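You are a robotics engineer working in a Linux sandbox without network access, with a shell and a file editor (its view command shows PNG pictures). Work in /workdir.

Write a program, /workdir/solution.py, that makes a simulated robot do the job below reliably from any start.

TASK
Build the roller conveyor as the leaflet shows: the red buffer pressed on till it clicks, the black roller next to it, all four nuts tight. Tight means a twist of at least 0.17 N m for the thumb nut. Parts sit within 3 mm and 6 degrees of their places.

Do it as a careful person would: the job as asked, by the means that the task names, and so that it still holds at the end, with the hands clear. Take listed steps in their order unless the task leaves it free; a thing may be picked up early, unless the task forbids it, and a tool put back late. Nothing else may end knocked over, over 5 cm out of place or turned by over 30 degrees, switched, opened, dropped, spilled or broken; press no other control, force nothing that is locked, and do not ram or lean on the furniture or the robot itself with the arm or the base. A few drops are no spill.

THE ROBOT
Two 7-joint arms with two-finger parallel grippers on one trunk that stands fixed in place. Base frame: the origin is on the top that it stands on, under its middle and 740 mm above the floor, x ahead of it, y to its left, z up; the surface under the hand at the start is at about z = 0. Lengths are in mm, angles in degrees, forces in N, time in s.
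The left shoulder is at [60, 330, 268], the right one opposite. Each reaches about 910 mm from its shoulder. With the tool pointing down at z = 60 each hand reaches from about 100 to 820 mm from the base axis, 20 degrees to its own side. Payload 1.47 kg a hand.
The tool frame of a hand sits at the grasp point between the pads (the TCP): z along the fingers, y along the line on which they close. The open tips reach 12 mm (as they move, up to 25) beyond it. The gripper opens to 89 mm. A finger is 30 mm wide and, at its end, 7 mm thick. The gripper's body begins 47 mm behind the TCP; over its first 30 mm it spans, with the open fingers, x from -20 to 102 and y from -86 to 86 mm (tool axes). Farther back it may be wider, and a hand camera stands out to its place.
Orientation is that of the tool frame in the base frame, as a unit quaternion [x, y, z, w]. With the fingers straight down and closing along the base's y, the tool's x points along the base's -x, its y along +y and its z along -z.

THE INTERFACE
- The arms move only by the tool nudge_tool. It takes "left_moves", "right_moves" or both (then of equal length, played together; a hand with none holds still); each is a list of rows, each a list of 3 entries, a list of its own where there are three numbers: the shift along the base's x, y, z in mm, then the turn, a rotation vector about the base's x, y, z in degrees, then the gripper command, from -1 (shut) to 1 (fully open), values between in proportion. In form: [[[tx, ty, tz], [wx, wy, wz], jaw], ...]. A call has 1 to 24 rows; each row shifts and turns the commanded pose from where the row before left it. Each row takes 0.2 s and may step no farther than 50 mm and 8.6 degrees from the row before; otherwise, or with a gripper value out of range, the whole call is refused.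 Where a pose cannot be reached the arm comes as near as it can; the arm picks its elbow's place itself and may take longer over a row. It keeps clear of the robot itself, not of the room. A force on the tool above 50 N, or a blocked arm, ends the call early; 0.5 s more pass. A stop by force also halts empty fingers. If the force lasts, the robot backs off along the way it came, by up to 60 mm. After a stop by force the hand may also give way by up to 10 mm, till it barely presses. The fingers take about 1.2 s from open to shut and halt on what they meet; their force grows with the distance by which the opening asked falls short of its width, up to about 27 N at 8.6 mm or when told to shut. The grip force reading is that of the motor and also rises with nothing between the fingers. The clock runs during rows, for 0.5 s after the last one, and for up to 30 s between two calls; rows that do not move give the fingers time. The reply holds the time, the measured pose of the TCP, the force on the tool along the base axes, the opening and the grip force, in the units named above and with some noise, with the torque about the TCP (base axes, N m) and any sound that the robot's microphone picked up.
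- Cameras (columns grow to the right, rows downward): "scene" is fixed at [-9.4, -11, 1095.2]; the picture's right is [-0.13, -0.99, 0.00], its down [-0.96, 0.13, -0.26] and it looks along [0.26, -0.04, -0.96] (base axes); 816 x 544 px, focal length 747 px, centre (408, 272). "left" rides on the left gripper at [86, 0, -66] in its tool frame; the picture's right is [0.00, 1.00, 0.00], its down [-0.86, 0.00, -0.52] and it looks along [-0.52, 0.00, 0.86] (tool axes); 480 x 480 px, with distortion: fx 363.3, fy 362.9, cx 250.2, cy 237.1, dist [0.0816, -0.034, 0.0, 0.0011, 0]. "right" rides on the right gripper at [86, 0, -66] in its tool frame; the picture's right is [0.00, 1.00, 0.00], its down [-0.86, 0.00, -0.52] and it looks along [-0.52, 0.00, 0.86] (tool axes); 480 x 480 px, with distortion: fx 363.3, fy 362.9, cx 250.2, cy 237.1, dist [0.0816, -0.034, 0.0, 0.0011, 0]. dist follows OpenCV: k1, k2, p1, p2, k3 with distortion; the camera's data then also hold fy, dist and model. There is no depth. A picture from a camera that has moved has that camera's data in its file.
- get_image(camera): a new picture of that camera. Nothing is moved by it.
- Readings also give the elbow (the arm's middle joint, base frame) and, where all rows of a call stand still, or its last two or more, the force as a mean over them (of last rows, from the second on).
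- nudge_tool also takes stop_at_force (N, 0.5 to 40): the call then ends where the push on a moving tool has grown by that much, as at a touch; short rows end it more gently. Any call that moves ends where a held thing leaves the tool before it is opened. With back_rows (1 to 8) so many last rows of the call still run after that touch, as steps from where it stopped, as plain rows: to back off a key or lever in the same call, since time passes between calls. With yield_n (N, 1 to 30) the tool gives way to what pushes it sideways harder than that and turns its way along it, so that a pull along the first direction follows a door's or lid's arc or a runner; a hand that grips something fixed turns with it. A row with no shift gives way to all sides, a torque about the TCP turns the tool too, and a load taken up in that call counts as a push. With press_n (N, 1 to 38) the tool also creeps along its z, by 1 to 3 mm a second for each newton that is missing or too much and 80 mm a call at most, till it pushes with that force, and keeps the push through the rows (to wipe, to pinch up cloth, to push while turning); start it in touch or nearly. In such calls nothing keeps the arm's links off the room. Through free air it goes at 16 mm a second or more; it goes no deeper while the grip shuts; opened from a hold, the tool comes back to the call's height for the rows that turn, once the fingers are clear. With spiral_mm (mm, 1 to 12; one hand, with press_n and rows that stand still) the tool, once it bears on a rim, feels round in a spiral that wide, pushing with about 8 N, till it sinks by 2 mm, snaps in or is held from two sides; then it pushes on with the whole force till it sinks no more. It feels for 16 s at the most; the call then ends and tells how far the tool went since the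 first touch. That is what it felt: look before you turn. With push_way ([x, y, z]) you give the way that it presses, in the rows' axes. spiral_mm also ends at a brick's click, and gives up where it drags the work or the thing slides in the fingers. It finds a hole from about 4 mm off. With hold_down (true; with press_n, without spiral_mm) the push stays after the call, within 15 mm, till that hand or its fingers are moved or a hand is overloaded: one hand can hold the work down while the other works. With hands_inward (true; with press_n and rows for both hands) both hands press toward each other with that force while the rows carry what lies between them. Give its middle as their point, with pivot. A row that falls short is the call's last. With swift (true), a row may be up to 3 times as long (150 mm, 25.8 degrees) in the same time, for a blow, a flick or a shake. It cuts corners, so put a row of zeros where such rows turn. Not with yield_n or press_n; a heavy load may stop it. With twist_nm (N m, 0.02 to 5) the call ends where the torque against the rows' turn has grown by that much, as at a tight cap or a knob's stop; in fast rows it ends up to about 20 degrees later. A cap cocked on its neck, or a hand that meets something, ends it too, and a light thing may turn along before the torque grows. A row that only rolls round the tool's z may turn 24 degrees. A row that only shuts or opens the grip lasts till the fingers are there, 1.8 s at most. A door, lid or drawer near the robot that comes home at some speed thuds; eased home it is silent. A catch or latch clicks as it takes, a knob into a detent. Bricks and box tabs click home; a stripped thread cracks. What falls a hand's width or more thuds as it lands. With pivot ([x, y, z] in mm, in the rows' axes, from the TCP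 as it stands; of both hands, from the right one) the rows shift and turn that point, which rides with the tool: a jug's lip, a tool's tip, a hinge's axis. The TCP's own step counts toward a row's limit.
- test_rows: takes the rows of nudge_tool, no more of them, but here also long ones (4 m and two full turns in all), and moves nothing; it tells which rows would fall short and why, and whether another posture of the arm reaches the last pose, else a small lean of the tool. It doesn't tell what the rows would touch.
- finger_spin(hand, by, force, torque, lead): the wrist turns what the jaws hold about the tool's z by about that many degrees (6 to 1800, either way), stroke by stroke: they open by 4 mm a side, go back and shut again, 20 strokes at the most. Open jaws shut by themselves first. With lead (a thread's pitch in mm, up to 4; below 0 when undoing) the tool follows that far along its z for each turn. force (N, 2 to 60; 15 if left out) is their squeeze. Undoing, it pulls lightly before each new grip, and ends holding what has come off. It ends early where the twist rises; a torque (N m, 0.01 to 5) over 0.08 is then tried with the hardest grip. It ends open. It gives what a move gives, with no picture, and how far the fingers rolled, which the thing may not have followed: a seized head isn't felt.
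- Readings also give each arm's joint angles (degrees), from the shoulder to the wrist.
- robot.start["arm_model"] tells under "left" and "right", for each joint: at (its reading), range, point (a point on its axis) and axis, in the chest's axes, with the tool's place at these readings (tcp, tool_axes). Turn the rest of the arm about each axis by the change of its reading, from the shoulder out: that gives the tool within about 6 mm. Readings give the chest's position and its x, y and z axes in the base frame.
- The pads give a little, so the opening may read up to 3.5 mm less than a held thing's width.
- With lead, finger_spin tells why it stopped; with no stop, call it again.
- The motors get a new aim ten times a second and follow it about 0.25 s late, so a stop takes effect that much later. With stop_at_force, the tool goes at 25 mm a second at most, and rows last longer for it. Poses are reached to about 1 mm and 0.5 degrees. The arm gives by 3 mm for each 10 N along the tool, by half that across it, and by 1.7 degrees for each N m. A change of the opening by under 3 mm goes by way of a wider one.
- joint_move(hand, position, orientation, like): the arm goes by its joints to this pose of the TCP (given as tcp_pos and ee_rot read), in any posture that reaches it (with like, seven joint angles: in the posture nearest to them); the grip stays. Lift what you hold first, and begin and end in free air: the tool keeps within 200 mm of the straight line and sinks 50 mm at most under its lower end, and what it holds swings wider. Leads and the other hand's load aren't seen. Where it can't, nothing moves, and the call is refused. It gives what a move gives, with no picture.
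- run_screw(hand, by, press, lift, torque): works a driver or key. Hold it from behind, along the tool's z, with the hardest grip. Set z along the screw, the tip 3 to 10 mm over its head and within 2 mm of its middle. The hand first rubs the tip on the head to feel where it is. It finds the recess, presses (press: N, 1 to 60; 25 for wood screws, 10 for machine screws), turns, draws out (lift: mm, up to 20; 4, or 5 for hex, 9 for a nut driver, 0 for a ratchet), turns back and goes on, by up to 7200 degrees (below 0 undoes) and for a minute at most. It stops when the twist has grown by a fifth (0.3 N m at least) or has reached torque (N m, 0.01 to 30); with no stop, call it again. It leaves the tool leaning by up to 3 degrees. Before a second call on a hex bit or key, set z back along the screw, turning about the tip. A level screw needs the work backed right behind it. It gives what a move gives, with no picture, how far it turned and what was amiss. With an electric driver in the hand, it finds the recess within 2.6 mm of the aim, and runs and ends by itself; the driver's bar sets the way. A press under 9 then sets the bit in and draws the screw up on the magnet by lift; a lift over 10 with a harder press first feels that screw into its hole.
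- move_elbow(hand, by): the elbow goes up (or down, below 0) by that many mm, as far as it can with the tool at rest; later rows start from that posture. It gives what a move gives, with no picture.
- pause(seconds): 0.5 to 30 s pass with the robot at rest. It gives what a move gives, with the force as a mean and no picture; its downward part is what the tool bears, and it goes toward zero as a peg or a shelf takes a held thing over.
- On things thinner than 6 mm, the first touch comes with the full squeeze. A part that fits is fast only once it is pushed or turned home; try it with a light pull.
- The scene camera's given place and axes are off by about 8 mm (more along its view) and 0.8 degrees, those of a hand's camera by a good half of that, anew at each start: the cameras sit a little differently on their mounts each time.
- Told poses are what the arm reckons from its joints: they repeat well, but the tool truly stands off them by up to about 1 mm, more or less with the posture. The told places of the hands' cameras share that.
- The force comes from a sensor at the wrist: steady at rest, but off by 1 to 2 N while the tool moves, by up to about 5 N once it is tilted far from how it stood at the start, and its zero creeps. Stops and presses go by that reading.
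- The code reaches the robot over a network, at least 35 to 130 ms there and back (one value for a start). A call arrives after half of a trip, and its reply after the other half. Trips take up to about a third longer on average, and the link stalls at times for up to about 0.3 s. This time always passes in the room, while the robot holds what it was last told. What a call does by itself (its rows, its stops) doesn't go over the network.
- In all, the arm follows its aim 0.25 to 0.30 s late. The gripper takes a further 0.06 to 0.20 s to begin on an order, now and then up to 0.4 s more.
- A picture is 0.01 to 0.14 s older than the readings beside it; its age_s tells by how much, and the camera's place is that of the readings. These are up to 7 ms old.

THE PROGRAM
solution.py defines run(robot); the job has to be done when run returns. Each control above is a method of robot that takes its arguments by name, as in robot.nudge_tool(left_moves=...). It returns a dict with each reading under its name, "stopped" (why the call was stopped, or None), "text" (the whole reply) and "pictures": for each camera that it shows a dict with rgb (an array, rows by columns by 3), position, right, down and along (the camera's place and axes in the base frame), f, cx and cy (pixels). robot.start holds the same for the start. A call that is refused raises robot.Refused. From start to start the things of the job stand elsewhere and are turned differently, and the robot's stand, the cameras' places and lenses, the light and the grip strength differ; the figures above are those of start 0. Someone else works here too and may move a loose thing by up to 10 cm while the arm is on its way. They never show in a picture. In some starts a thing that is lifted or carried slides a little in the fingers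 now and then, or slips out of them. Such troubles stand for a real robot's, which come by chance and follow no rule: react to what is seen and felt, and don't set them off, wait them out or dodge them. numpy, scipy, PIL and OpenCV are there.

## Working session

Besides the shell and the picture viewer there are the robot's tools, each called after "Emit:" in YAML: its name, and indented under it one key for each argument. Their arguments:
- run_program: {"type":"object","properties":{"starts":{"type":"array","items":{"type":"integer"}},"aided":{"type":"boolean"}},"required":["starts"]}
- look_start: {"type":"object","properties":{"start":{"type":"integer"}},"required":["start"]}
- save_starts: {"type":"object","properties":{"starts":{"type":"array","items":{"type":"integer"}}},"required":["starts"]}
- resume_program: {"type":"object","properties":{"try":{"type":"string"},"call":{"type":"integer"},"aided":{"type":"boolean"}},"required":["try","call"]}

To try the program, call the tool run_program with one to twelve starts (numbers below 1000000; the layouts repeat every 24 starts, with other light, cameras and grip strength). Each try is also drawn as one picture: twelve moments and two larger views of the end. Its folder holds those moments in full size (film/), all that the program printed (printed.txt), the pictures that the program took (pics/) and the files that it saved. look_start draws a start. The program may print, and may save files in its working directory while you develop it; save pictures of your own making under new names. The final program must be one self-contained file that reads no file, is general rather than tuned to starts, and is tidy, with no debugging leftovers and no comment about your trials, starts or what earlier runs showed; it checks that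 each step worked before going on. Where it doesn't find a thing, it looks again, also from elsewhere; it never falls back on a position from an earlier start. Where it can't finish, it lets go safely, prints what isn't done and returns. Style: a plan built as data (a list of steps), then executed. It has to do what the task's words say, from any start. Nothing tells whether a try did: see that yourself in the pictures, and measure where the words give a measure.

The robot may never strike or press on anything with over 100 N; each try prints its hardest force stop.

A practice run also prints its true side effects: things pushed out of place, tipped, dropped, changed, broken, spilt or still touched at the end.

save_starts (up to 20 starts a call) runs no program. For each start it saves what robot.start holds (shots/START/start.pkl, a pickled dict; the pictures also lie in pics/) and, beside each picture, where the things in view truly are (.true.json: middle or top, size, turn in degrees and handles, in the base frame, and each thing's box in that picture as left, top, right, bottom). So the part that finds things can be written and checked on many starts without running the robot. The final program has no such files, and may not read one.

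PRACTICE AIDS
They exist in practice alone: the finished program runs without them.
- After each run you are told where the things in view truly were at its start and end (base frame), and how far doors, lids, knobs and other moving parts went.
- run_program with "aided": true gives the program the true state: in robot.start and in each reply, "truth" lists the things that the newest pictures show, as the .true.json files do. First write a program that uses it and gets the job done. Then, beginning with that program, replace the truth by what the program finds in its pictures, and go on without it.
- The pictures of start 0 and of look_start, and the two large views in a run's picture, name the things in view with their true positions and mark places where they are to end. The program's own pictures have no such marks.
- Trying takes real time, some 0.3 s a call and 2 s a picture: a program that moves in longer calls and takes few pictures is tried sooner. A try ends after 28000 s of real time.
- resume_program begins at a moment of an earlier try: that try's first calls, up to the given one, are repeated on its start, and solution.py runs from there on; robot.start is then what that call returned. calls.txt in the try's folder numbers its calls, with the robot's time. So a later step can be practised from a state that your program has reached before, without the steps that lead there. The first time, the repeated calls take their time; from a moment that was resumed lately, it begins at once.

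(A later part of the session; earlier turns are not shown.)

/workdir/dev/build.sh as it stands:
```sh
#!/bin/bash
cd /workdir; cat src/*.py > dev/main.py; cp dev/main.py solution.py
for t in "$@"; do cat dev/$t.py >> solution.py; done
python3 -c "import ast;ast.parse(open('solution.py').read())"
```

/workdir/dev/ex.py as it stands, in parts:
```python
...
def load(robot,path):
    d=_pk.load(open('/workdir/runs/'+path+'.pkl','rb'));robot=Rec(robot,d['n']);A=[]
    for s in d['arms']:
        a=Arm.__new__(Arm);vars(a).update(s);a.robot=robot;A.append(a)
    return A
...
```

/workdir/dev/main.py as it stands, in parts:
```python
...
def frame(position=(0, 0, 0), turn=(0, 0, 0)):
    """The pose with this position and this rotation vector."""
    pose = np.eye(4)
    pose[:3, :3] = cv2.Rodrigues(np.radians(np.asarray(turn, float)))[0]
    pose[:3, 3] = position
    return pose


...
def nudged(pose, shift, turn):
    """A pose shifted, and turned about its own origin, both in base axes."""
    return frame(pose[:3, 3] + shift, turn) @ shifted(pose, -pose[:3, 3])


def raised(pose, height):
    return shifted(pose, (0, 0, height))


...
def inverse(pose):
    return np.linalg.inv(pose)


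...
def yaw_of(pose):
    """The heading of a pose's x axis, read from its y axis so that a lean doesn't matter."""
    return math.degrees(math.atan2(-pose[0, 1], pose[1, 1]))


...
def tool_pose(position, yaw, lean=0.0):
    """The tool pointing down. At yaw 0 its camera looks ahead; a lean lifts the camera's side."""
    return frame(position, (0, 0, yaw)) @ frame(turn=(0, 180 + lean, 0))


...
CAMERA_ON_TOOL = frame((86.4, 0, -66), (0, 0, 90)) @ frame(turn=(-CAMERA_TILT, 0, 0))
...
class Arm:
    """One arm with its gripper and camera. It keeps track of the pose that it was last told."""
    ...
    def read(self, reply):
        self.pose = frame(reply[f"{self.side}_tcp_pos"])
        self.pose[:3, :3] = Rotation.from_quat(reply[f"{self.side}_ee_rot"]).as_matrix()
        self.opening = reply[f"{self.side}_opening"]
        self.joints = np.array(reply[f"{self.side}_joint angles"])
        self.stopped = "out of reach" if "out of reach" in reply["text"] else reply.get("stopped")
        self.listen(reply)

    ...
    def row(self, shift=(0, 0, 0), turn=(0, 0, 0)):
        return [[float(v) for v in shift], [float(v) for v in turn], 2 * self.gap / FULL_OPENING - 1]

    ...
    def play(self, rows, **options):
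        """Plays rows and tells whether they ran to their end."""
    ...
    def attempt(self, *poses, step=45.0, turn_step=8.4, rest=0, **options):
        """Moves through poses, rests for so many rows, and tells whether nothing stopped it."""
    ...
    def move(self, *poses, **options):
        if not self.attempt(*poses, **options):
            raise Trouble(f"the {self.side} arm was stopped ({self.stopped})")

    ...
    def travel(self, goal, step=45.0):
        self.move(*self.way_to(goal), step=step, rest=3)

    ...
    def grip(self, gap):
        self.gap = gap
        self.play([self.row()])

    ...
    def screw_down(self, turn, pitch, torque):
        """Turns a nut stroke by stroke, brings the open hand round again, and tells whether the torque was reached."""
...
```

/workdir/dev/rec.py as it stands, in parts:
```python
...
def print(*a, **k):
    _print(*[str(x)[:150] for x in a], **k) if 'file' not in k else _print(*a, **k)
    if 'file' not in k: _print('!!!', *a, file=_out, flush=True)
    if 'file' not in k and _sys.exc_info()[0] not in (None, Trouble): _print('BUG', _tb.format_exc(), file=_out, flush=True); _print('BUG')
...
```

View /workdir/view/a.png

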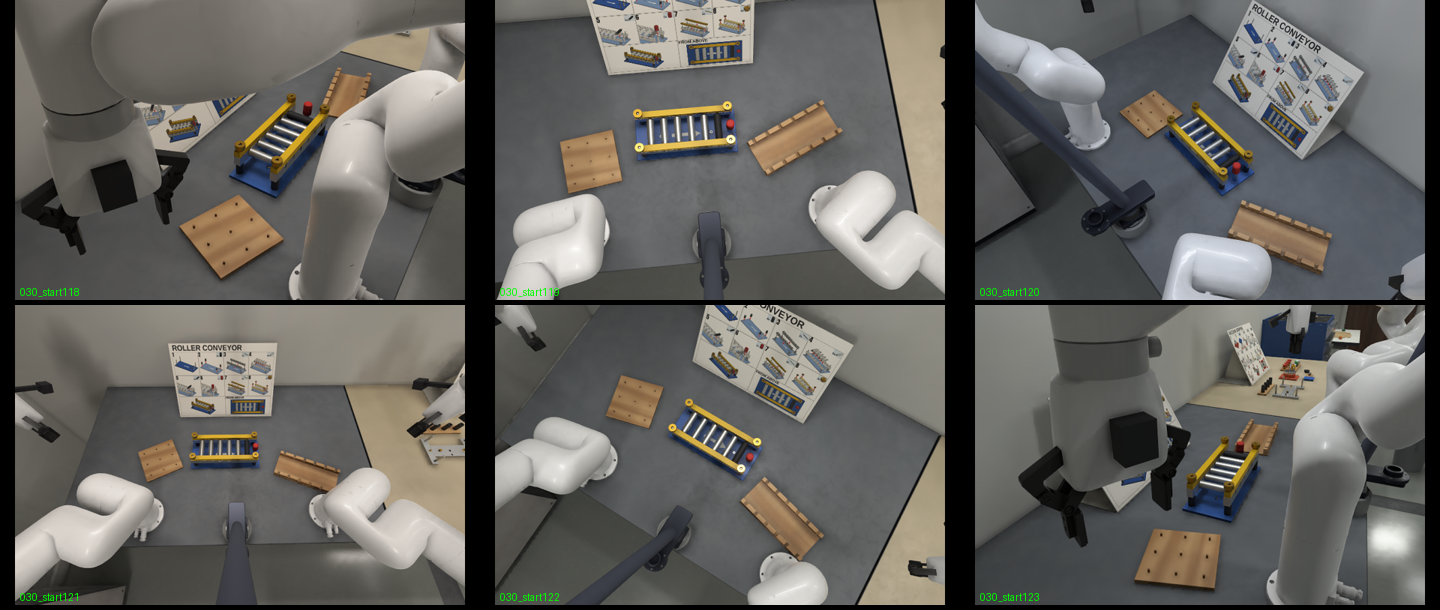

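Emit:
resume_program:
  try: "029_start107"
  call: 480
  aided: true

```text
start 107: the program ran to its end; ended at 1687 s after 152 calls; force stops 0; side effects: none; picture: runs/031_start107/film.png
truly, at the start (base frame, mm): leg sleeve middle [245.0, 286.0, 24.0], turned -78.0 degrees; leg sleeve middle [274.0, 399.0, 24.0], turned -78.0 degrees; leg sleeve middle [285.0, 348.0, 24.0], turned -78.0 degrees; leg sleeve middle [296.0, 297.0, 24.0], turned -78.0 degrees; side rail middle [395.0, -156.0, 11.0], turned -94.0 degrees; guide bar middle [400.0, 120.0, 7.0], turned -84.0 degrees; side rail middle [459.0, -77.0, 11.0], turned -95.0 degrees; guide bar middle [472.0, 261.0, 7.0], turned -89.0 degrees; steel roller middle [195.0, -152.0, 18.0], turned -68.0 degrees; steel roller middle [211.0, -191.0, 18.0], turned -68.0 degrees; steel roller middle [243.0, -268.0, 18.0], turned -68.0 degrees; steel roller middle [259.0, -307.0, 18.0], turned -68.0 degrees; steel roller middle [275.0, -346.0, 18.0], turned -68.0 degrees; brake roller middle [227.0, -230.0, 18.0], turned -68.0 degrees; thumb nut middle [183.0, 326.0, 17.0], turned -78.0 degrees; thumb nut middle [194.0, 275.0, 17.0], turned -78.0 degrees
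truly, at the end (base frame, mm): leg sleeve middle [256.0, -73.0, 23.0], turned -66.0 degrees; leg sleeve middle [348.0, -74.0, 23.0], turned -100.0 degrees; side rail middle [256.0, 46.0, 49.0], turned -90.0 degrees; guide bar middle [256.0, 45.0, 67.0], turned -90.0 degrees; side rail middle [349.0, 46.0, 49.0], turned -90.0 degrees; guide bar middle [348.0, 44.0, 67.0], turned -90.0 degrees; steel roller middle [302.0, -8.0, 54.0], turned -90.0 degrees; steel roller middle [302.0, 28.0, 54.0], turned -90.0 degrees; steel roller middle [302.0, 64.0, 54.0], turned -90.0 degrees; brake roller middle [302.0, -44.0, 54.0], turned -90.0 degrees; thumb nut middle [348.0, -73.0, 82.0], turned -100.0 degrees; thumb nut middle [256.0, -73.0, 82.0], turned -92.0 degrees; end buffer middle [302.0, -77.0, 66.0], turned -75.0 degrees; roller cradle middle [235.0, -249.0, 12.0], turned -68.0 degrees; leaflet middle [596.0, 45.0, 133.0], turned -90.0 degrees; gripper frame middle [302.0, -910.0, 29.0], turned -90.0 degrees
```

```bash
cd /workdir; cp final_029.py solution.py; d=$(ls -d runs/031*); cat > dev/t13.py <<'EOF'
import sys,re,math,ast
for l in open(sys.argv[1]):
    i=min(j for j in (l.find('[{'),l.find("{'")) if j>=0);head,T=l[:i],ast.literal_eval(l[i:])
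    if head.startswith('NUT'):p=[float(x) for x in re.findall(r'-?\d+\.?\d*',head)];print()
    def walk(o):
        if isinstance(o,dict):
            if o.get('name')=='thumb nut':yield o
            else:
                for v in o.values():yield from walk(v)
        elif isinstance(o,list):
            for v in o:yield from walk(v)
    print(head.strip(),[t['yaw'] for t in walk(T) if math.dist(t['centre'][:2],p)<5][:1],end=' | ')
EOF
python3 dev/t13.py $d/out.txt
```

```text
NUT [349. 162.] [-119.0] | T 0.14 stopped 14.4 [-119.0] | T 0.17 ran out 15.5 [-119.0] | T 0.2 ran out 15.5 [-120.0] | T 0.23 ran out 15.5 [-120.0] | T 0.26 ran out 15.8 [-120.0] | T 0.29 ran out 15.9 [-120.0] | 
NUT [348. -74.] [-97.0] | T 0.14 stopped 0.1 [-97.0] | T 0.17 ran out 15.8 [-97.0] | T 0.2 ran out 15.9 [-98.0] | T 0.23 ran out 16.0 [-99.0] | T 0.26 ran out 15.8 [-99.0] | T 0.29 ran out 15.8 [-100.0] | 
NUT [257. 162.] [-95.0] | T 0.14 ran out 15.9 [-95.0] | T 0.17 ran out 15.7 [-96.0] | T 0.2 ran out 15.9 [-96.0] | T 0.23 ran out 16.1 [-97.0] | T 0.26 ran out 15.5 [-97.0] | T 0.29 ran out 15.5 [-97.0] | 
NUT [257. -74.] [] | T 0.14 ran out 15.5 [] | T 0.17 ran out 15.8 [] | T 0.2 ran out 15.6 [] | T 0.23 ran out 15.8 [] | T 0.26 ran out 15.7 [] | T 0.29 ran out 15.6 [] | 
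```

```bash
cd /workdir; cat > dev/meas.py <<'EOF'


def run(robot):
    import glob, json
    arm = Arm(robot, "left", [])
    goals = []
    for f in sorted(glob.glob('/workdir/runs/029_start107/pics/*_left.json'), key=lambda f: int(f.split('/')[-1].split('_')[0])):
        d = json.load(open(f)); c = frame(d['position']); c[:3, :3] = np.array([d[k] for k in ('right', 'down', 'along')]).T
        t = c @ inverse(CAMERA_ON_TOOL)
        if abs(t[2, 3] - 154) < 1.5 and abs(yaw_of(t) - 150) < 2: goals.append(tool_pose((t[0, 3], t[1, 3], 104), 150))
    def walk(o):
        if isinstance(o, dict):
            if o.get('name') == 'thumb nut': yield o
            else:
                for v in o.values(): yield from walk(v)
        elif isinstance(o, list):
            for v in o: yield from walk(v)
    def yaw(goal):
        for h, turn in ((30, 0), (80, -60), (80, 40)):
            arm.move(raised(goal, 30), nudged(goal, (0, 0, h), (0, 0, turn)), step=20, rest=2)
            y = [t['yaw'] for t in walk(robot.get_image(camera='left')['truth']) if math.dist(t['centre'][:2], goal[:2, 3]) < 5]
            if y: break
        arm.move(raised(goal, 30), step=20); arm.move(goal, step=8, rest=1)
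        return y[:1]
    out = open('out.txt', 'w')
    def P(*a): print(*a, file=out, flush=True, end=' | ')
    for goal in goals[-4:][::-1][:3]:
        arm.gap = 32
        arm.travel(raised(goal, 30)); P('\nNUT', goal[:2, 3].round(), 'left at', yaw(goal))
        arm.grip(0); P('grip', robot.pause(seconds=0.5)['left_finger_force'])
        arm.attempt(goal @ frame(turn=(0, 0, -70)), turn_step=8); arm.grip(32); P('undone', yaw(goal))
        for target in (0.09, 0.13, 0.17, 0.20, 0.23, 0.26, 0.30):
            tight = arm.screw_down(120, 1.0, target)
            P(target, tight, yaw(goal))
EOF
dev/build.sh meas
```

```text
(no output)
```

Emit:
resume_program:
  try: "029_start107"
  call: 480
  aided: true

```text
start 107: the program ran to its end; ended at 1825 s after 165 calls; force stops 0; side effects: none; picture: runs/032_start107/film.png
truly, at the start (base frame, mm): leg sleeve middle [245.0, 286.0, 24.0], turned -78.0 degrees; leg sleeve middle [274.0, 399.0, 24.0], turned -78.0 degrees; leg sleeve middle [285.0, 348.0, 24.0], turned -78.0 degrees; leg sleeve middle [296.0, 297.0, 24.0], turned -78.0 degrees; side rail middle [395.0, -156.0, 11.0], turned -94.0 degrees; guide bar middle [400.0, 120.0, 7.0], turned -84.0 degrees; side rail middle [459.0, -77.0, 11.0], turned -95.0 degrees; guide bar middle [472.0, 261.0, 7.0], turned -89.0 degrees; steel roller middle [195.0, -152.0, 18.0], turned -68.0 degrees; steel roller middle [211.0, -191.0, 18.0], turned -68.0 degrees; steel roller middle [243.0, -268.0, 18.0], turned -68.0 degrees; steel roller middle [259.0, -307.0, 18.0], turned -68.0 degrees; steel roller middle [275.0, -346.0, 18.0], turned -68.0 degrees; brake roller middle [227.0, -230.0, 18.0], turned -68.0 degrees; thumb nut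 middle [183.0, 326.0, 17.0], turned -78.0 degrees; thumb nut middle [194.0, 275.0, 17.0], turned -78.0 degrees
truly, at the end (base frame, mm): leg sleeve middle [256.0, -73.0, 23.0], turned -66.0 degrees; leg sleeve middle [348.0, -74.0, 23.0], turned -100.0 degrees; side rail middle [257.0, 46.0, 49.0], turned -90.0 degrees; guide bar middle [256.0, 45.0, 67.0], turned -90.0 degrees; side rail middle [349.0, 46.0, 49.0], turned -90.0 degrees; guide bar middle [348.0, 44.0, 67.0], turned -90.0 degrees; steel roller middle [302.0, -8.0, 54.0], turned -90.0 degrees; steel roller middle [302.0, 28.0, 54.0], turned -90.0 degrees; steel roller middle [302.0, 64.0, 54.0], turned -90.0 degrees; steel roller middle [301.0, 100.0, 54.0], turned -90.0 degrees; steel roller middle [301.0, 136.0, 54.0], turned -90.0 degrees; brake roller middle [302.0, -44.0, 54.0], turned -90.0 degrees; thumb nut middle [348.0, -73.0, 82.0], turned -98.0 degrees; thumb nut middle [256.0, -73.0, 82.0], turned -94.0 degrees; end buffer middle [302.0, -77.0, 66.0], turned -75.0 degrees; roller cradle middle [235.0, -249.0, 12.0], turned -68.0 degrees
```

```bash
cd /workdir; cp final_029.py solution.py; cat runs/032*/out.txt
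```

```text
NUT [257. -74.] left at [-91.0] | grip 21.9 | undone [-37.0] | 0.09 True [-83.0] | 0.13 True [-86.0] | 0.17 True [-90.0] | 0.2 False [-92.0] | 0.23 False [-93.0] | 0.26 False [-94.0] | 0.3 False [-94.0] | 
NUT [257. 162.] left at [-95.0] | grip 22.0 | undone [-36.0] | 0.09 True [-86.0] | 0.13 True [-87.0] | 0.17 True [-94.0] | 0.2 True [-95.0] | 0.23 False [-96.0] | 0.26 False [-97.0] | 0.3 False [-97.0] | 
NUT [348. -74.] left at [-97.0] | grip 21.8 | undone [-36.0] | 0.09 True [-88.0] | 0.13 True [-89.0] | 0.17 True [-93.0] | 0.2 True [-96.0] | 0.23 False [-97.0] | 0.26 False [-98.0] | 0.3 False [-98.0] | 
```

```bash
cd /workdir; python3 - <<'EOF'
s=open('dev/meas.py').read()
s=s[:s.index("    for goal in goals[-4:][::-1][:3]:")]+'''    def twist(goal, step, count):
        arm.grip(0); done = arm.play([arm.row(turn=(0, 0, -step))] * count, twist_nm=0.3); arm.aim = arm.pose; arm.grip(32)
        P('twist', step, 'ran out' if done else 'STOP', yaw(goal))
    def spin(goal):
        tight = arm.screw_down(480, 1.0, 0.3); P('spin', tight, (arm.pose - goal)[:3, 3].round(1), yaw(goal))
    for goal, acts in zip(goals[-4:][::-1], ('ffs', 'sf', 'mms')):
        arm.gap = 32
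        arm.travel(raised(goal, 30)); P('\\nNUT', goal[:2, 3].round(), 'left at', yaw(goal))
        for a in acts:
            spin(goal) if a == 's' else twist(goal, *dict(f=(23, 5), m=(8, 14))[a])
'''
open('dev/meas.py','w').write(s)
EOF
dev/build.sh meas
```

```text
(no output)
```

Emit:
resume_program:
  try: "029_start107"
  call: 480
  aided: true

```text
start 107: the program ran to its end; ended at 1578 s after 68 calls; force stops 0; side effects: none; picture: runs/033_start107/film.png
truly, at the start (base frame, mm): leg sleeve middle [245.0, 286.0, 24.0], turned -78.0 degrees; leg sleeve middle [274.0, 399.0, 24.0], turned -78.0 degrees; leg sleeve middle [285.0, 348.0, 24.0], turned -78.0 degrees; leg sleeve middle [296.0, 297.0, 24.0], turned -78.0 degrees; side rail middle [395.0, -156.0, 11.0], turned -94.0 degrees; guide bar middle [400.0, 120.0, 7.0], turned -84.0 degrees; side rail middle [459.0, -77.0, 11.0], turned -95.0 degrees; guide bar middle [472.0, 261.0, 7.0], turned -89.0 degrees; steel roller middle [195.0, -152.0, 18.0], turned -68.0 degrees; steel roller middle [211.0, -191.0, 18.0], turned -68.0 degrees; steel roller middle [243.0, -268.0, 18.0], turned -68.0 degrees; steel roller middle [259.0, -307.0, 18.0], turned -68.0 degrees; steel roller middle [275.0, -346.0, 18.0], turned -68.0 degrees; brake roller middle [227.0, -230.0, 18.0], turned -68.0 degrees; thumb nut middle [183.0, 326.0, 17.0], turned -78.0 degrees; thumb nut middle [194.0, 275.0, 17.0], turned -78.0 degrees
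truly, at the end (base frame, mm): leg sleeve middle [256.0, -73.0, 23.0], turned -66.0 degrees; leg sleeve middle [348.0, -74.0, 23.0], turned -100.0 degrees; side rail middle [257.0, 46.0, 49.0], turned -90.0 degrees; guide bar middle [256.0, 45.0, 67.0], turned -90.0 degrees; side rail middle [349.0, 46.0, 49.0], turned -90.0 degrees; guide bar middle [348.0, 44.0, 67.0], turned -90.0 degrees; steel roller middle [302.0, -8.0, 54.0], turned -90.0 degrees; steel roller middle [302.0, 28.0, 54.0], turned -90.0 degrees; steel roller middle [302.0, 64.0, 54.0], turned -90.0 degrees; steel roller middle [301.0, 100.0, 54.0], turned -90.0 degrees; steel roller middle [301.0, 136.0, 54.0], turned -90.0 degrees; brake roller middle [302.0, -44.0, 54.0], turned -90.0 degrees; thumb nut middle [348.0, -73.0, 82.0], turned -99.0 degrees; thumb nut middle [256.0, -73.0, 82.0], turned -94.0 degrees; end buffer middle [302.0, -77.0, 66.0], turned -75.0 degrees; roller cradle middle [235.0, -249.0, 12.0], turned -68.0 degrees
```

```bash
cd /workdir; cp final_029.py solution.py; cat runs/033*/out.txt
```

```text
NUT [257. -74.] left at [-91.0] | twist 23 ran out [-92.0] | twist 23 ran out [-92.0] | spin False [ 0.6  1.6 -0.6] [-94.0] | 
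NUT [257. 162.] left at [-95.0] | spin False [ 0.3  0.9 -0.9] [-95.0] | twist 23 ran out [-96.0] | 
NUT [348. -74.] left at [-97.0] | twist 8 ran out [-97.0] | twist 8 ran out [-98.0] | spin False [-0.5  0.3  0.6] [-99.0] | 
```

```bash
cd /workdir && md5sum solution.py final_029.py && wc -l solution.py && ls && grep -n "def tighten" -A70 src/g_builder.py
```

```text
014a0940c889c2a2e39a0e7e7a245720  solution.py
014a0940c889c2a2e39a0e7e7a245720  final_029.py
1853 solution.py
dev
final_029.py
old
pics
runs
shots
solution.py
src
src_019
src_025
src_029
start0
view
445:    def tighten(self, seat_on_plate):
446-        """Runs a nut down, with the hand centred anew every two turns, till it is tight, and gives it a last twist."""
447-        arm, nut = self.use(self.left), self.installed(NUT, seat_on_plate)
448-        seat = arm.plate @ seat_on_plate
449-        goal = tool_pose(seat[:3, 3] + (0, 0, 22), arm.middle_heading)
450-        arm.gap = 32
451-        arm.travel(raised(goal, 30))
452-        arm.move(raised(goal, 3), step=5, rest=1, stop_at_force=5)
453-        arm.grip(0)
454-        if not arm.holds(GRASPS[NUT][0].width):
455-            self.bench.fixed.remove(nut)
456-            raise Trouble("the nut has left its stud")
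457-        arm.grip(32)
458-        for height in (3, 1, 0, 0, 0):
459-            arm.move(raised(goal, height), step=5, rest=1, stop_at_force=5)
460-            if arm.screw_down(720, THREAD_PITCH, TIGHT):
461-                break
462-        else:
463-            raise Trouble("the nut doesn't get tight")
464-        arm.move(goal, step=5, rest=1, stop_at_force=5)
465-        arm.grip(0)
466-        arm.attempt(goal @ frame(turn=(0, 0, 60)), turn_step=3, twist_nm=FIRM)
467-        self.let_go(32)
468-        if not self.sits_in(arm.look_from(backed(goal, LOOK_DISTANCE)), NUT, seat):
469-            raise Trouble("the nut is tight but not down on the bar")
470-        nut.pose = seat
471-
472-    # Getting clear
473-
474-    def clear_hand(self):
475-        """Sets down whatever the hand holds, and lifts the hand clear."""
476-        arm, load = self.arm, self.load
477-        if load and arm.opening > 0.6 * load.width:
478-            load.width = arm.opening
479-            self.set_down(load.quarters)
480-        elif arm.aim[2, 3] < TRAVEL_HEIGHT - 10:
481-            self.let_go(min(max(arm.opening + 6, 24), FULL_OPENING))
482-        if load:
483-            self.bench.lost.append(Thing(load.kind, arm.pose))
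484-        self.load = None
485-
486-    def recover(self):
487-        self.clear_hand()
488-        self.arm.park()
489-        if self.right.plate is not None:
490-            self.survey()
491-
492-    def retire(self):
493-        for arm in (self.arm, self.other_arm()):
494-            arm.park()
495-
496-
```

```bash
cd /workdir && grep -n "def screw_down" -B2 -A30 src/*.py; grep -n "FIRM\|TIGHT\|THREAD_PITCH" src/*.py
```

```text
src/e_arm.py-157-        self.aim = self.pose
src/e_arm.py-158-
src/e_arm.py:159:    def screw_down(self, turn, pitch, torque):
src/e_arm.py-160-        """Turns a nut stroke by stroke, brings the open hand round again, and tells whether the torque was reached."""
src/e_arm.py-161-        yaw, wrist = yaw_of(self.pose), self.joints[-1]
src/e_arm.py-162-        self.read(self.robot.finger_spin(hand=self.side, by=turn, lead=pitch, torque=torque))
src/e_arm.py-163-        tight = "torque asked for" in str(self.stopped)
src/e_arm.py-164-        back = (wrist - self.joints[-1]) * self.outward
src/e_arm.py-165-        back += wrapped(yaw - yaw_of(self.pose) - back)
src/e_arm.py-166-        count = int(abs(back) / 23) + 1
src/e_arm.py-167-        self.play([self.row(turn=(0, 0, back / count))] * count + [self.row()] * 2)
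src/e_arm.py-168-        self.aim = self.pose
src/e_arm.py-169-        return tight
src/e_arm.py-170-
src/e_arm.py-171-
src/e_arm.py-172-def calibrated(views, plate):
src/e_arm.py-173-    """The camera's place on the tool and the plate's pose that explain several views of the plate."""
src/e_arm.py-174-    def applied(values):
src/e_arm.py-175-        for view in views:
src/e_arm.py-176-            view.remount(CAMERA_ON_TOOL @ frame(values[:3], values[3:6]))
src/e_arm.py-177-        return plate @ level(*values[6:8], 0, values[8])
src/e_arm.py-178-
src/e_arm.py-179-    def misses(values):
src/e_arm.py-180-        return misses_of(matches, applied(values))
src/e_arm.py-181-
src/e_arm.py-182-    values = np.zeros(9)
src/e_arm.py-183-    for reach in (20, 12, 8, 4, 3, 2):
src/e_arm.py-184-        pose = applied(values)
src/e_arm.py-185-        matches = [match_edges(view, pose, PLATE.outline, reach) for view in views]
src/e_arm.py-186-        if None in matches:
src/e_arm.py-187-            raise Trouble("the base plate is out of sight")
src/e_arm.py-188-        values = solve(misses, values, (5, 5, 5, 0.6, 0.6, 0.6, 20, 20, 10), max(reach / 4, 0.4))
src/e_arm.py-189-    if np.mean(np.abs(misses(values)) < 1.5) < 0.8:
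src/g_builder.py:14:TIGHT, FIRM = 0.2, 0.3  # N m: what a nut has to take, and the last twist, unless the fingers slip before it
src/g_builder.py:15:THREAD_PITCH = 1.0
src/g_builder.py:460:            if arm.screw_down(720, THREAD_PITCH, TIGHT):
src/g_builder.py:466:        arm.attempt(goal @ frame(turn=(0, 0, 60)), turn_step=3, twist_nm=FIRM)
```

```bash
cd /workdir && sed -n 1,480p solution.py
```

```text
"""Builds the roller conveyor that the leaflet shows, with two arms and their hand cameras.

Lengths are in mm, angles in degrees and forces in N. Poses are 4 x 4 matrices.
"""
import math
import re
from collections import Counter
from dataclasses import dataclass
from itertools import dropwhile, islice, product
from typing import Callable, NamedTuple

import cv2
import numpy as np
from scipy import ndimage
from scipy.spatial import KDTree
from scipy.spatial.transform import Rotation


# ---------------------------------------------------------------------------------------------
# Poses
# ---------------------------------------------------------------------------------------------

def frame(position=(0, 0, 0), turn=(0, 0, 0)):
    """The pose with this position and this rotation vector."""
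    pose = np.eye(4)
    pose[:3, :3] = cv2.Rodrigues(np.radians(np.asarray(turn, float)))[0]
    pose[:3, 3] = position
    return pose


def level(x, y, z, yaw=0.0):
    return frame((x, y, z), (0, 0, yaw))


def shifted(pose, shift):
    return frame(shift) @ pose


def nudged(pose, shift, turn):
    """A pose shifted, and turned about its own origin, both in base axes."""
    return frame(pose[:3, 3] + shift, turn) @ shifted(pose, -pose[:3, 3])


def raised(pose, height):
    return shifted(pose, (0, 0, height))


def backed(tool, way):
    return tool @ frame((0, 0, -way))


def at_height(pose, height):
    return raised(pose, height - pose[2, 3])


def inverse(pose):
    return np.linalg.inv(pose)


def apply(pose, points):
    return np.asarray(points, float) @ pose[:3, :3].T + pose[:3, 3]


def turn_between(start, end):
    """The rotation vector, in base axes, that turns one pose into the other."""
    return Rotation.from_matrix(end[:3, :3] @ start[:3, :3].T).as_rotvec(degrees=True)


def yaw_of(pose):
    """The heading of a pose's x axis, read from its y axis so that a lean doesn't matter."""
    return math.degrees(math.atan2(-pose[0, 1], pose[1, 1]))


def wrapped(angle, period=360.0):
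    return (angle + period / 2) % period - period / 2


def distance(a, b):
    """The distance between two poses as seen from above."""
    return float(np.linalg.norm(a[:2, 3] - b[:2, 3]))


def unit(vectors):
    vectors = np.asarray(vectors, float)
    return vectors / np.maximum(np.linalg.norm(vectors, axis=-1, keepdims=True), 1e-9)


def tool_pose(position, yaw, lean=0.0):
    """The tool pointing down. At yaw 0 its camera looks ahead; a lean lifts the camera's side."""
    return frame(position, (0, 0, yaw)) @ frame(turn=(0, 180 + lean, 0))


# ---------------------------------------------------------------------------------------------
# The gripper
# ---------------------------------------------------------------------------------------------

FULL_OPENING = 89.0
TIP_REACH = 24.5
CAMERA_TILT = 31.15
CAMERA_ON_TOOL = frame((86.4, 0, -66), (0, 0, 90)) @ frame(turn=(-CAMERA_TILT, 0, 0))
# A finger with its links, as slabs: half width, thickness, and from where to where behind the tip.
FINGER = ((15, 7, 0, 6.5), (15, 14.5, 6.5, 40), (17, 21, 40, 47), (19, 27, 47, 52), (19, 34, 52, 57),
          (19, 41, 57, 60), (19, 47, 60, 63), (19, 53, 63, 100))
PALM_AND_WRIST = (((-24, -46, -200), (30, 46, -46)), ((-42, -50, -300), (42, 50, -77)),
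                  ((0, -20, -100), (102, 20, -47)))


def overhead(x, y, height, yaw):
    """The tool's pose at which its camera looks straight down from a point."""
    tool = tool_pose((0, 0, 0), yaw, CAMERA_TILT)
    return shifted(tool, (x, y, height) - (tool @ CAMERA_ON_TOOL)[:3, 3])


def tip_reach(opening):
    """How far the finger tips, which swing on links, reach beyond the TCP."""
    return TIP_REACH - 55 + math.sqrt(55 ** 2 - (opening / 2 - 9) ** 2)


def finger_boxes(opening):
    """Boxes (lowest corner, highest corner) in the tool frame that enclose both fingers."""
    inner, tip = opening / 2, tip_reach(opening)
    boxes = []
    for half_width, thickness, start, end in FINGER:
        boxes.append(((-half_width, inner, tip - end), (half_width, inner + thickness, tip - start)))
        boxes.append(((-half_width, -inner - thickness, tip - end), (half_width, -inner, tip - start)))
    return np.array(boxes, float)


def hand_boxes(opening):
    return np.vstack([finger_boxes(opening), PALM_AND_WRIST])


def lowest(tool, opening):
    """The height of the hand's lowest point."""
    heights = hand_boxes(opening) * tool[2, :3]
    return float(tool[2, 3] + heights.min(1).sum(1).min())


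def clearance(tool, opening, obstacles):
    """The least distance from the hand, as it goes forward to a pose, to obstacle points."""
    points = apply(inverse(tool), obstacles[np.linalg.norm(obstacles[:, :2] - tool[:2, 3], axis=1) < 300])
    points = points[(np.abs(points[:, :2]) < (125, opening / 2 + 75)).all(1)]
    least = 20.0
    for low, high in hand_boxes(opening):
        outside = np.maximum(np.maximum(low - points, points - high), 0)
        outside[:, 2] *= points[:, 2] > high[2]
        least = np.linalg.norm(outside, axis=1).min(initial=least)
    return float(least)


# ---------------------------------------------------------------------------------------------
# Pictures
# ---------------------------------------------------------------------------------------------

SURFACE_STEP = 4.0  # how far apart the points are that stand for a thing's surface
FAR = np.float32(1e4)


def sample(image, pixels):
    pixels = np.asarray(pixels, np.float32)
    rows = pixels.reshape(len(pixels), -1, 2)
    values = cv2.remap(image, rows[..., 0], rows[..., 1], cv2.INTER_CUBIC, borderMode=cv2.BORDER_REPLICATE)
    return values.reshape(pixels.shape[:-1] + image.shape[2:])


def balanced(rgb):
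    """The picture scaled so that its grey areas, mostly the table top, read 1 in each channel."""
    rgb = np.asarray(rgb, np.float32)
    pixels = cv2.blur(rgb, (5, 5))[::4, ::4].reshape(-1, 3)
    grey = pixels[(np.ptp(pixels, axis=1) < 0.25 * pixels.max(1)) & (pixels.max(1) > 45)]
    return rgb / np.median(grey if len(grey) > 200 else pixels + 1, axis=0)


def hsv(rgb):
    return cv2.cvtColor(np.maximum(rgb, 0).reshape(-1, 1, 3), cv2.COLOR_RGB2HSV).reshape(rgb.shape)


def hue_within(least, most, saturation, value=0.0):
    def coloured(hsv):
        in_range = wrapped(hsv[..., 0] - least - 180) + 180 < most - least
        return in_range & (hsv[..., 1] > saturation) & (hsv[..., 2] > value)
    return coloured


def grey_within(least, most):
    def coloured(hsv):
        return (hsv[..., 1] * hsv[..., 2] < 0.12 + 0.25 * hsv[..., 2]) & (least < hsv[..., 2]) & (hsv[..., 2] < most)
    return coloured


def bright_yellow(hsv):
    """Yellow that is lighter or less orange than brass."""
    return hue_within(42, 60, 0.55)(hsv) | hue_within(36, 60, 0.55, 1.3)(hsv)


TABLE_GREY = grey_within(0.72, 1.25)


class View:
    """A hand camera's picture, with the tool's pose and the camera's place on the tool."""

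    def __init__(self, picture, tcp, opening, mount):
        self.rgb = balanced(picture["rgb"])
        self.hsv = hsv(self.rgb)
        self.opening = opening
        self.focal = np.array([picture["f"], picture.get("fy", picture["f"])])
        self.centre = np.array([picture["cx"], picture["cy"]])
        self.distortion = np.array(picture.get("dist", np.zeros(5)), float)
        axes = Rotation.from_matrix(np.array([picture[k] for k in ("right", "down", "along")]).T)
        self.tool = frame(tcp)
        self.tool[:3, :3] = axes.as_matrix() @ CAMERA_ON_TOOL[:3, :3].T
        self.remount(mount)
        self.ranges, self.novel = np.full(self.rgb.shape[:2], FAR), np.ones(self.rgb.shape[:2], np.float32)

    def remount(self, mount):
        self.camera = self.tool @ mount
        self.eye = self.camera[:3, 3]
        self.fingers = finger_boxes(self.opening) - mount[:3, 3]

    def project(self, points):
        local = (np.asarray(points, float) - self.eye) @ self.camera[:3, :3]
        depth = np.maximum(local[..., 2], 1e-3)
        x, y = local[..., 0] / depth, local[..., 1] / depth
        k1, k2, p1, p2, k3 = self.distortion
        r2 = np.minimum(x * x + y * y, 1.5)
        x, y = np.clip(x, -9, 9), np.clip(y, -9, 9)
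        radial = 1 + r2 * (k1 + r2 * (k2 + r2 * k3))
        return np.stack([x * radial + 2 * p1 * x * y + p2 * (r2 + 2 * x * x),
                         y * radial + p1 * (r2 + 2 * y * y) + 2 * p2 * x * y], -1) * self.focal + self.centre

    def frames(self, points):
        """Which points lie inside the picture and not behind a finger."""
        column, row = self.project(points).reshape(-1, 2).T
        inside = (column > 3) & (column < self.rgb.shape[1] - 4) & (row > 3) & (row < self.rgb.shape[0] - 4)
        rays = self.tool[:3, :3].T @ (points - self.eye).reshape(-1, 3).T + 1e-9
        low, high = (self.fingers[..., None] / rays).swapaxes(0, 1)
        enter, leave = np.minimum(low, high).max(1), np.maximum(low, high).min(1)
        return (inside & ((enter > leave) | (enter > 1) | (leave < 0)).all(0)).reshape(points.shape[:-1])

    def cells(self, points):
        pixels = np.clip(self.project(points).round().astype(int), 0, np.array(self.rgb.shape[1::-1]) - 1)
        return pixels[..., 1], pixels[..., 0]

    def shows(self, points):
        """Which points are in view, and not behind a known thing either."""
        return self.frames(points) & (np.linalg.norm(points - self.eye, axis=-1) < self.ranges[self.cells(points)] + 6)

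    def discount(self, things):
        """Notes how far off known things are at each pixel. Pixels that show them, or the bare table, aren't novel."""
        self.ranges, self.novel = np.full_like(self.ranges, FAR), np.ones_like(self.novel)
        for thing in things:
            points = thing.points[self.frames(thing.points)]
            if len(points):
                ranges, image = np.linalg.norm(points - self.eye, axis=1), np.full_like(self.ranges, FAR)
                np.minimum.at(image, self.cells(points), ranges)
                size = int(SURFACE_STEP * self.focal[0] / np.percentile(ranges, 10) + 1) | 1
                image = cv2.erode(image, np.ones((size, size)))
                self.ranges = np.minimum(self.ranges, image)
                self.novel[(image < FAR) & thing.kind.coloured(self.hsv)] = 0
        self.novel[(self.ranges == FAR) & TABLE_GREY(self.hsv)] = 0.25


class TopView:
    """What a view shows of a level plane over an area: rows go along x, columns along y."""

    def __init__(self, view, height, step, area):
        reach = 1.7 * (view.eye[2] - height)
        self.step = step
        self.corner = np.maximum(area[0], view.eye[:2] - reach)
        end = np.maximum(np.minimum(area[1], view.eye[:2] + reach), self.corner + 20 * step)
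        x, y = np.meshgrid(*(np.arange(a, b, step) for a, b in zip(self.corner, end)), indexing="ij")
        points = np.stack([x, y, np.full_like(x, height)], -1)
        blur, pixels = max(0.4 * step * view.focal[0] / (view.eye[2] - height), 0.6), view.project(points)
        self.rgb = sample(cv2.GaussianBlur(view.rgb, (0, 0), blur), pixels)
        self.novel = sample(cv2.GaussianBlur(view.novel, (0, 0), blur), pixels)
        self.shown = cv2.resize(view.frames(points[::3, ::3]).astype(np.float32), x.shape[::-1])

    def edge_directions(self):
        """For each cell, the cosine and sine of twice the direction of its edge, faded where that is faint."""
        dx, dy = (cv2.Sobel(self.rgb, -1, i, 1 - i, scale=1 / 8) for i in (0, 1))
        xx, yy, xy = ((a * b).mean(2) for a, b in ((dx, dx), (dy, dy), (dx, dy)))
        weight = cv2.erode(self.shown, np.ones((3, 3))) / (xx + yy + 0.03 ** 2)
        return (xx - yy) * weight, 2 * xy * weight

    def stamp(self, points, values):
        """A kernel that holds values at points, which are given relative to its middle."""
        half = math.ceil(np.abs(points[:, :2]).max() / self.step)
        kernel = np.zeros((2 * half + 1, 2 * half + 1), np.float32)
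        np.add.at(kernel, tuple(np.round(points[:, :2] / self.step).astype(int).T + half), values)
        return kernel

    def gather(self, image, points, values=1.0):
        """For each cell, the weighted mean of an image at points round it."""
        return cv2.filter2D(image, -1, self.stamp(points, values / len(points)), borderType=cv2.BORDER_CONSTANT)

    def peaks(self, response, least, apart):
        """The cells where a response has a local peak, the highest first."""
        highest = ndimage.maximum_filter(response, int(2 * apart / self.step) | 1)
        cells = np.argwhere((response >= highest) & (response > least))
        return sorted(map(tuple, cells), key=lambda cell: -response[cell])


# ---------------------------------------------------------------------------------------------
# Fitting an outline to a picture
# ---------------------------------------------------------------------------------------------

# How the colour inside an edge differs from the one outside it, as weights of red, green and blue.
LIGHTER, DARKER = (0.33, 0.33, 0.33), (-0.33, -0.33, -0.33)
BLUER, REDDER, YELLOWER, BROWNER = (-0.7, 0, 0.7), (0.5, -0.8, 0), (0.35, 0.35, -0.7), (0.6, 0, -0.6)
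DIFFERENT = (0, 0, 0)
LEAST_CONTRAST = 0.025


class Edges(NamedTuple):
    """Points on the outline of a thing, in its own frame."""
    points: np.ndarray
    along: np.ndarray
    outward: np.ndarray
    contrast: np.ndarray


def joined(pieces):
    return Edges(*(np.vstack(column) for column in zip(*pieces)))


def moved(pose, edges):
    turn = pose[:3, :3].T
    return Edges(apply(pose, edges.points), edges.along @ turn, edges.outward @ turn, edges.contrast)


def line(start, end, outward, contrast, spacing=2.0, margin=1.5):
    start, end = np.asarray(start, float), np.asarray(end, float)
    length = np.linalg.norm(end - start)
    steps = np.linspace(margin, length - margin, max(2, round((length - 2 * margin) / spacing) + 1))
    along = unit(end - start)
    return Edges(start + steps[:, None] * along,
                 *(np.tile(np.asarray(v, float), (len(steps), 1)) for v in (along, outward, contrast)))


def arc(centre, radius, contrast, middle=0.0, span=360.0, spacing=1.2):
    """Part of a circle round the z axis, which spans so many degrees about a heading."""
    count = max(4, round(math.radians(span) * radius / spacing))
    angles = np.radians(middle + span * ((np.arange(count) + 0.5) / count - 0.5))
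    outward = np.stack([np.cos(angles), np.sin(angles), 0 * angles], 1)
    return Edges(np.asarray(centre) + radius * outward, np.cross((0, 0, 1), outward), outward,
                 np.tile(np.asarray(contrast, float), (count, 1)))


class Matches(NamedTuple):
    """Outline points, each with the nearest fitting edge in a view."""
    view: View
    points: np.ndarray
    pixels: np.ndarray
    normals: np.ndarray
    lengthwise: np.ndarray
    found: np.ndarray


def misses_of(matches, pose):
    """By how many pixels the outline points of a thing at a pose miss their edges."""
    return np.concatenate([
        np.where(m.found, ((m.view.project(apply(pose, m.points)) - m.pixels) * m.normals).sum(1), 99.0)
        for m in matches])


def match_edges(view, pose, outline, reach):
    """Searches across the outline, so many pixels either way, for the strongest edge."""
    own = outline(apply(inverse(pose), view.eye))
    own = Edges(*(column[view.shows(apply(pose, own.points))] for column in own))
    if len(own.points) < 12:
        return None
    edges = moved(pose, own)
    pixels = view.project(edges.points)
    along = unit(view.project(edges.points + 0.1 * edges.along) - pixels)
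    normals = along[:, ::-1] * (1, -1)
    outward = view.project(edges.points + 0.1 * edges.outward) - pixels
    normals *= np.where((normals * outward).sum(1) < 0, -1, 1)[:, None]

    steps = np.arange(-reach - 2, reach + 2.1, 0.5)
    across = pixels[:, None] + normals[:, None] * steps[:, None]
    profile = sum(sample(view.rgb, across + side * along[:, None]) for side in (-1.2, 0, 1.2)) / 3
    slope = -2 * ndimage.gaussian_filter1d(profile, 1.6, axis=1, order=1, mode="nearest")
    strength = np.where(edges.contrast.any(1)[:, None], (slope * edges.contrast[:, None]).sum(2),
                        np.linalg.norm(slope, axis=2) * 0.5)
    peak = (strength[:, 3:-3] >= strength[:, 2:-4]) & (strength[:, 3:-3] >= strength[:, 4:-2])
    preferred = strength[:, 3:-3] * peak / (1 + (steps[3:-3] / reach) ** 2)
    best = preferred.argmax(1) + 3
    before, at, after = (strength[np.arange(len(best)), best + k] for k in (-1, 0, 1))
    found = (preferred.max(1) > 0) & (at > LEAST_CONTRAST)
    offset = steps[best] + 0.25 * (before - after) / np.minimum(before - 2 * at + after, -1e-9)
    pixels = pixels + normals * np.where(found, offset, 0)[:, None]
    return Matches(view, own.points, pixels, normals, np.abs(own.along[:, 0]) > 0.7, found)


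def solve(misses, values, spread, noise):
    """Robust least squares. Each value is drawn to zero as befits its spread; a spread of 0 fixes it."""
    values, spread = np.array(values, float), np.asarray(spread, float)
    free = np.flatnonzero(spread)
    for _ in range(3):
        now = misses(values)
        slopes = np.stack([(misses(values + 1e-3 * np.eye(len(values))[i]) - now) / 1e-3 for i in free], 1)
        weights = 1 / (noise ** 2 + now ** 2) / (1 + (now / (3 * noise)) ** 2)
        pull = spread[free] ** -2.0
        values[free] -= np.linalg.solve(slopes.T @ (slopes * weights[:, None]) + np.diag(pull),
                                        slopes.T @ (weights * now) + pull * values[free])
    return values


def fit(views, guess, outline, spread, reaches, axes):
    """Shifts and turns a guess, along and about some axes, till its outline lies on the views' edges.

    Gives the pose and the share of points on an edge: of the lengthwise or of the others, whichever is less.
    """
    def posed(change):
        return nudged(guess, axes[:3, :3] @ change[:3], axes[:3, :3] @ change[3:])

    change = np.zeros(6)
    for reach in reaches:
        matches = list(filter(None, (match_edges(view, posed(change), outline, reach) for view in views)))
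        if not matches:
            return guess, 0.0
        change = solve(lambda c: misses_of(matches, posed(c)), change, spread, max(reach / 4, 0.4))
    close = np.abs(misses_of(matches, posed(change))) < 1.2
    lengthwise = np.concatenate([found.lengthwise for found in matches])
    return posed(change), min(close[group].sum() / (group.sum() + 2) for group in (lengthwise, ~lengthwise))


# ---------------------------------------------------------------------------------------------
# Shapes. An outline is a function of where the eye is in the thing's own frame.
# ---------------------------------------------------------------------------------------------

class Surface(NamedTuple):
    points: np.ndarray
    normals: np.ndarray


def together(*surfaces):
    return Surface(*(np.vstack(column) for column in zip(*surfaces)))


def box_surface(low, high):
    grids = [np.linspace(a, b, math.ceil((b - a) / SURFACE_STEP) + 1) for a, b in zip(low, high)]
    faces = []
    for axis, end in np.ndindex(3, 2):
        face = [grid[[-end]] if i == axis else grid for i, grid in enumerate(grids)]
        points = np.stack(np.meshgrid(*face), -1).reshape(-1, 3)
        faces.append(Surface(points, np.tile(np.eye(3)[axis] * (2 * end - 1), (len(points), 1))))
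    return together(*faces)


def polygon(corners, height, contrast, spacing=2.0):
    """The sides of a level polygon whose corners run anticlockwise."""
    corners = [np.array([*corner, height], float) for corner in corners]
    return [line(a, b, np.cross(unit(b - a), (0, 0, 1)), contrast, spacing)
            for a, b in zip(corners, corners[1:] + corners[:1])]


def rectangle(x0, x1, y0, y1, height, contrast, spacing=2.0):
    return polygon(((x0, y0), (x1, y0), (x1, y1), (x0, y1)), height, contrast, spacing)


def silhouette(low, high, contrast, eye, spacing=3.0):
    """The edges of a box that lie between a face towards the eye and one turned away."""
    axes, bounds, sides = np.eye(3), np.array([low, high], float), []
    for axis, i, j in np.ndindex(3, 2, 2):
        a, b = (axis + 1) % 3, (axis + 2) % 3
        corner = bounds[i, a] * axes[a] + bounds[j, b] * axes[b]
        normals = (2 * i - 1) * axes[a], (2 * j - 1) * axes[b]
        if (normals[0] @ (eye - corner) > 0) != (normals[1] @ (eye - corner) > 0):
            sides.append(line(*(corner + np.outer(bounds[:, axis], axes[axis])), sum(normals), contrast, spacing))
    return sides


class Turned:
    """A turned part, given by its rings (height, radius) along its axis, and the holes in its ends."""

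    def __init__(self, rings, contrast, holes=(0, 0), axis=np.eye(4)):
        self.rings, self.contrast, self.holes, self.axis = np.array(rings, float), contrast, holes, axis
        self.profile = np.vstack([(rings[0][0], 0), rings, (rings[-1][0], 0)])
        self.slopes = unit(np.diff(self.profile, axis=0) * (1, -1))
```

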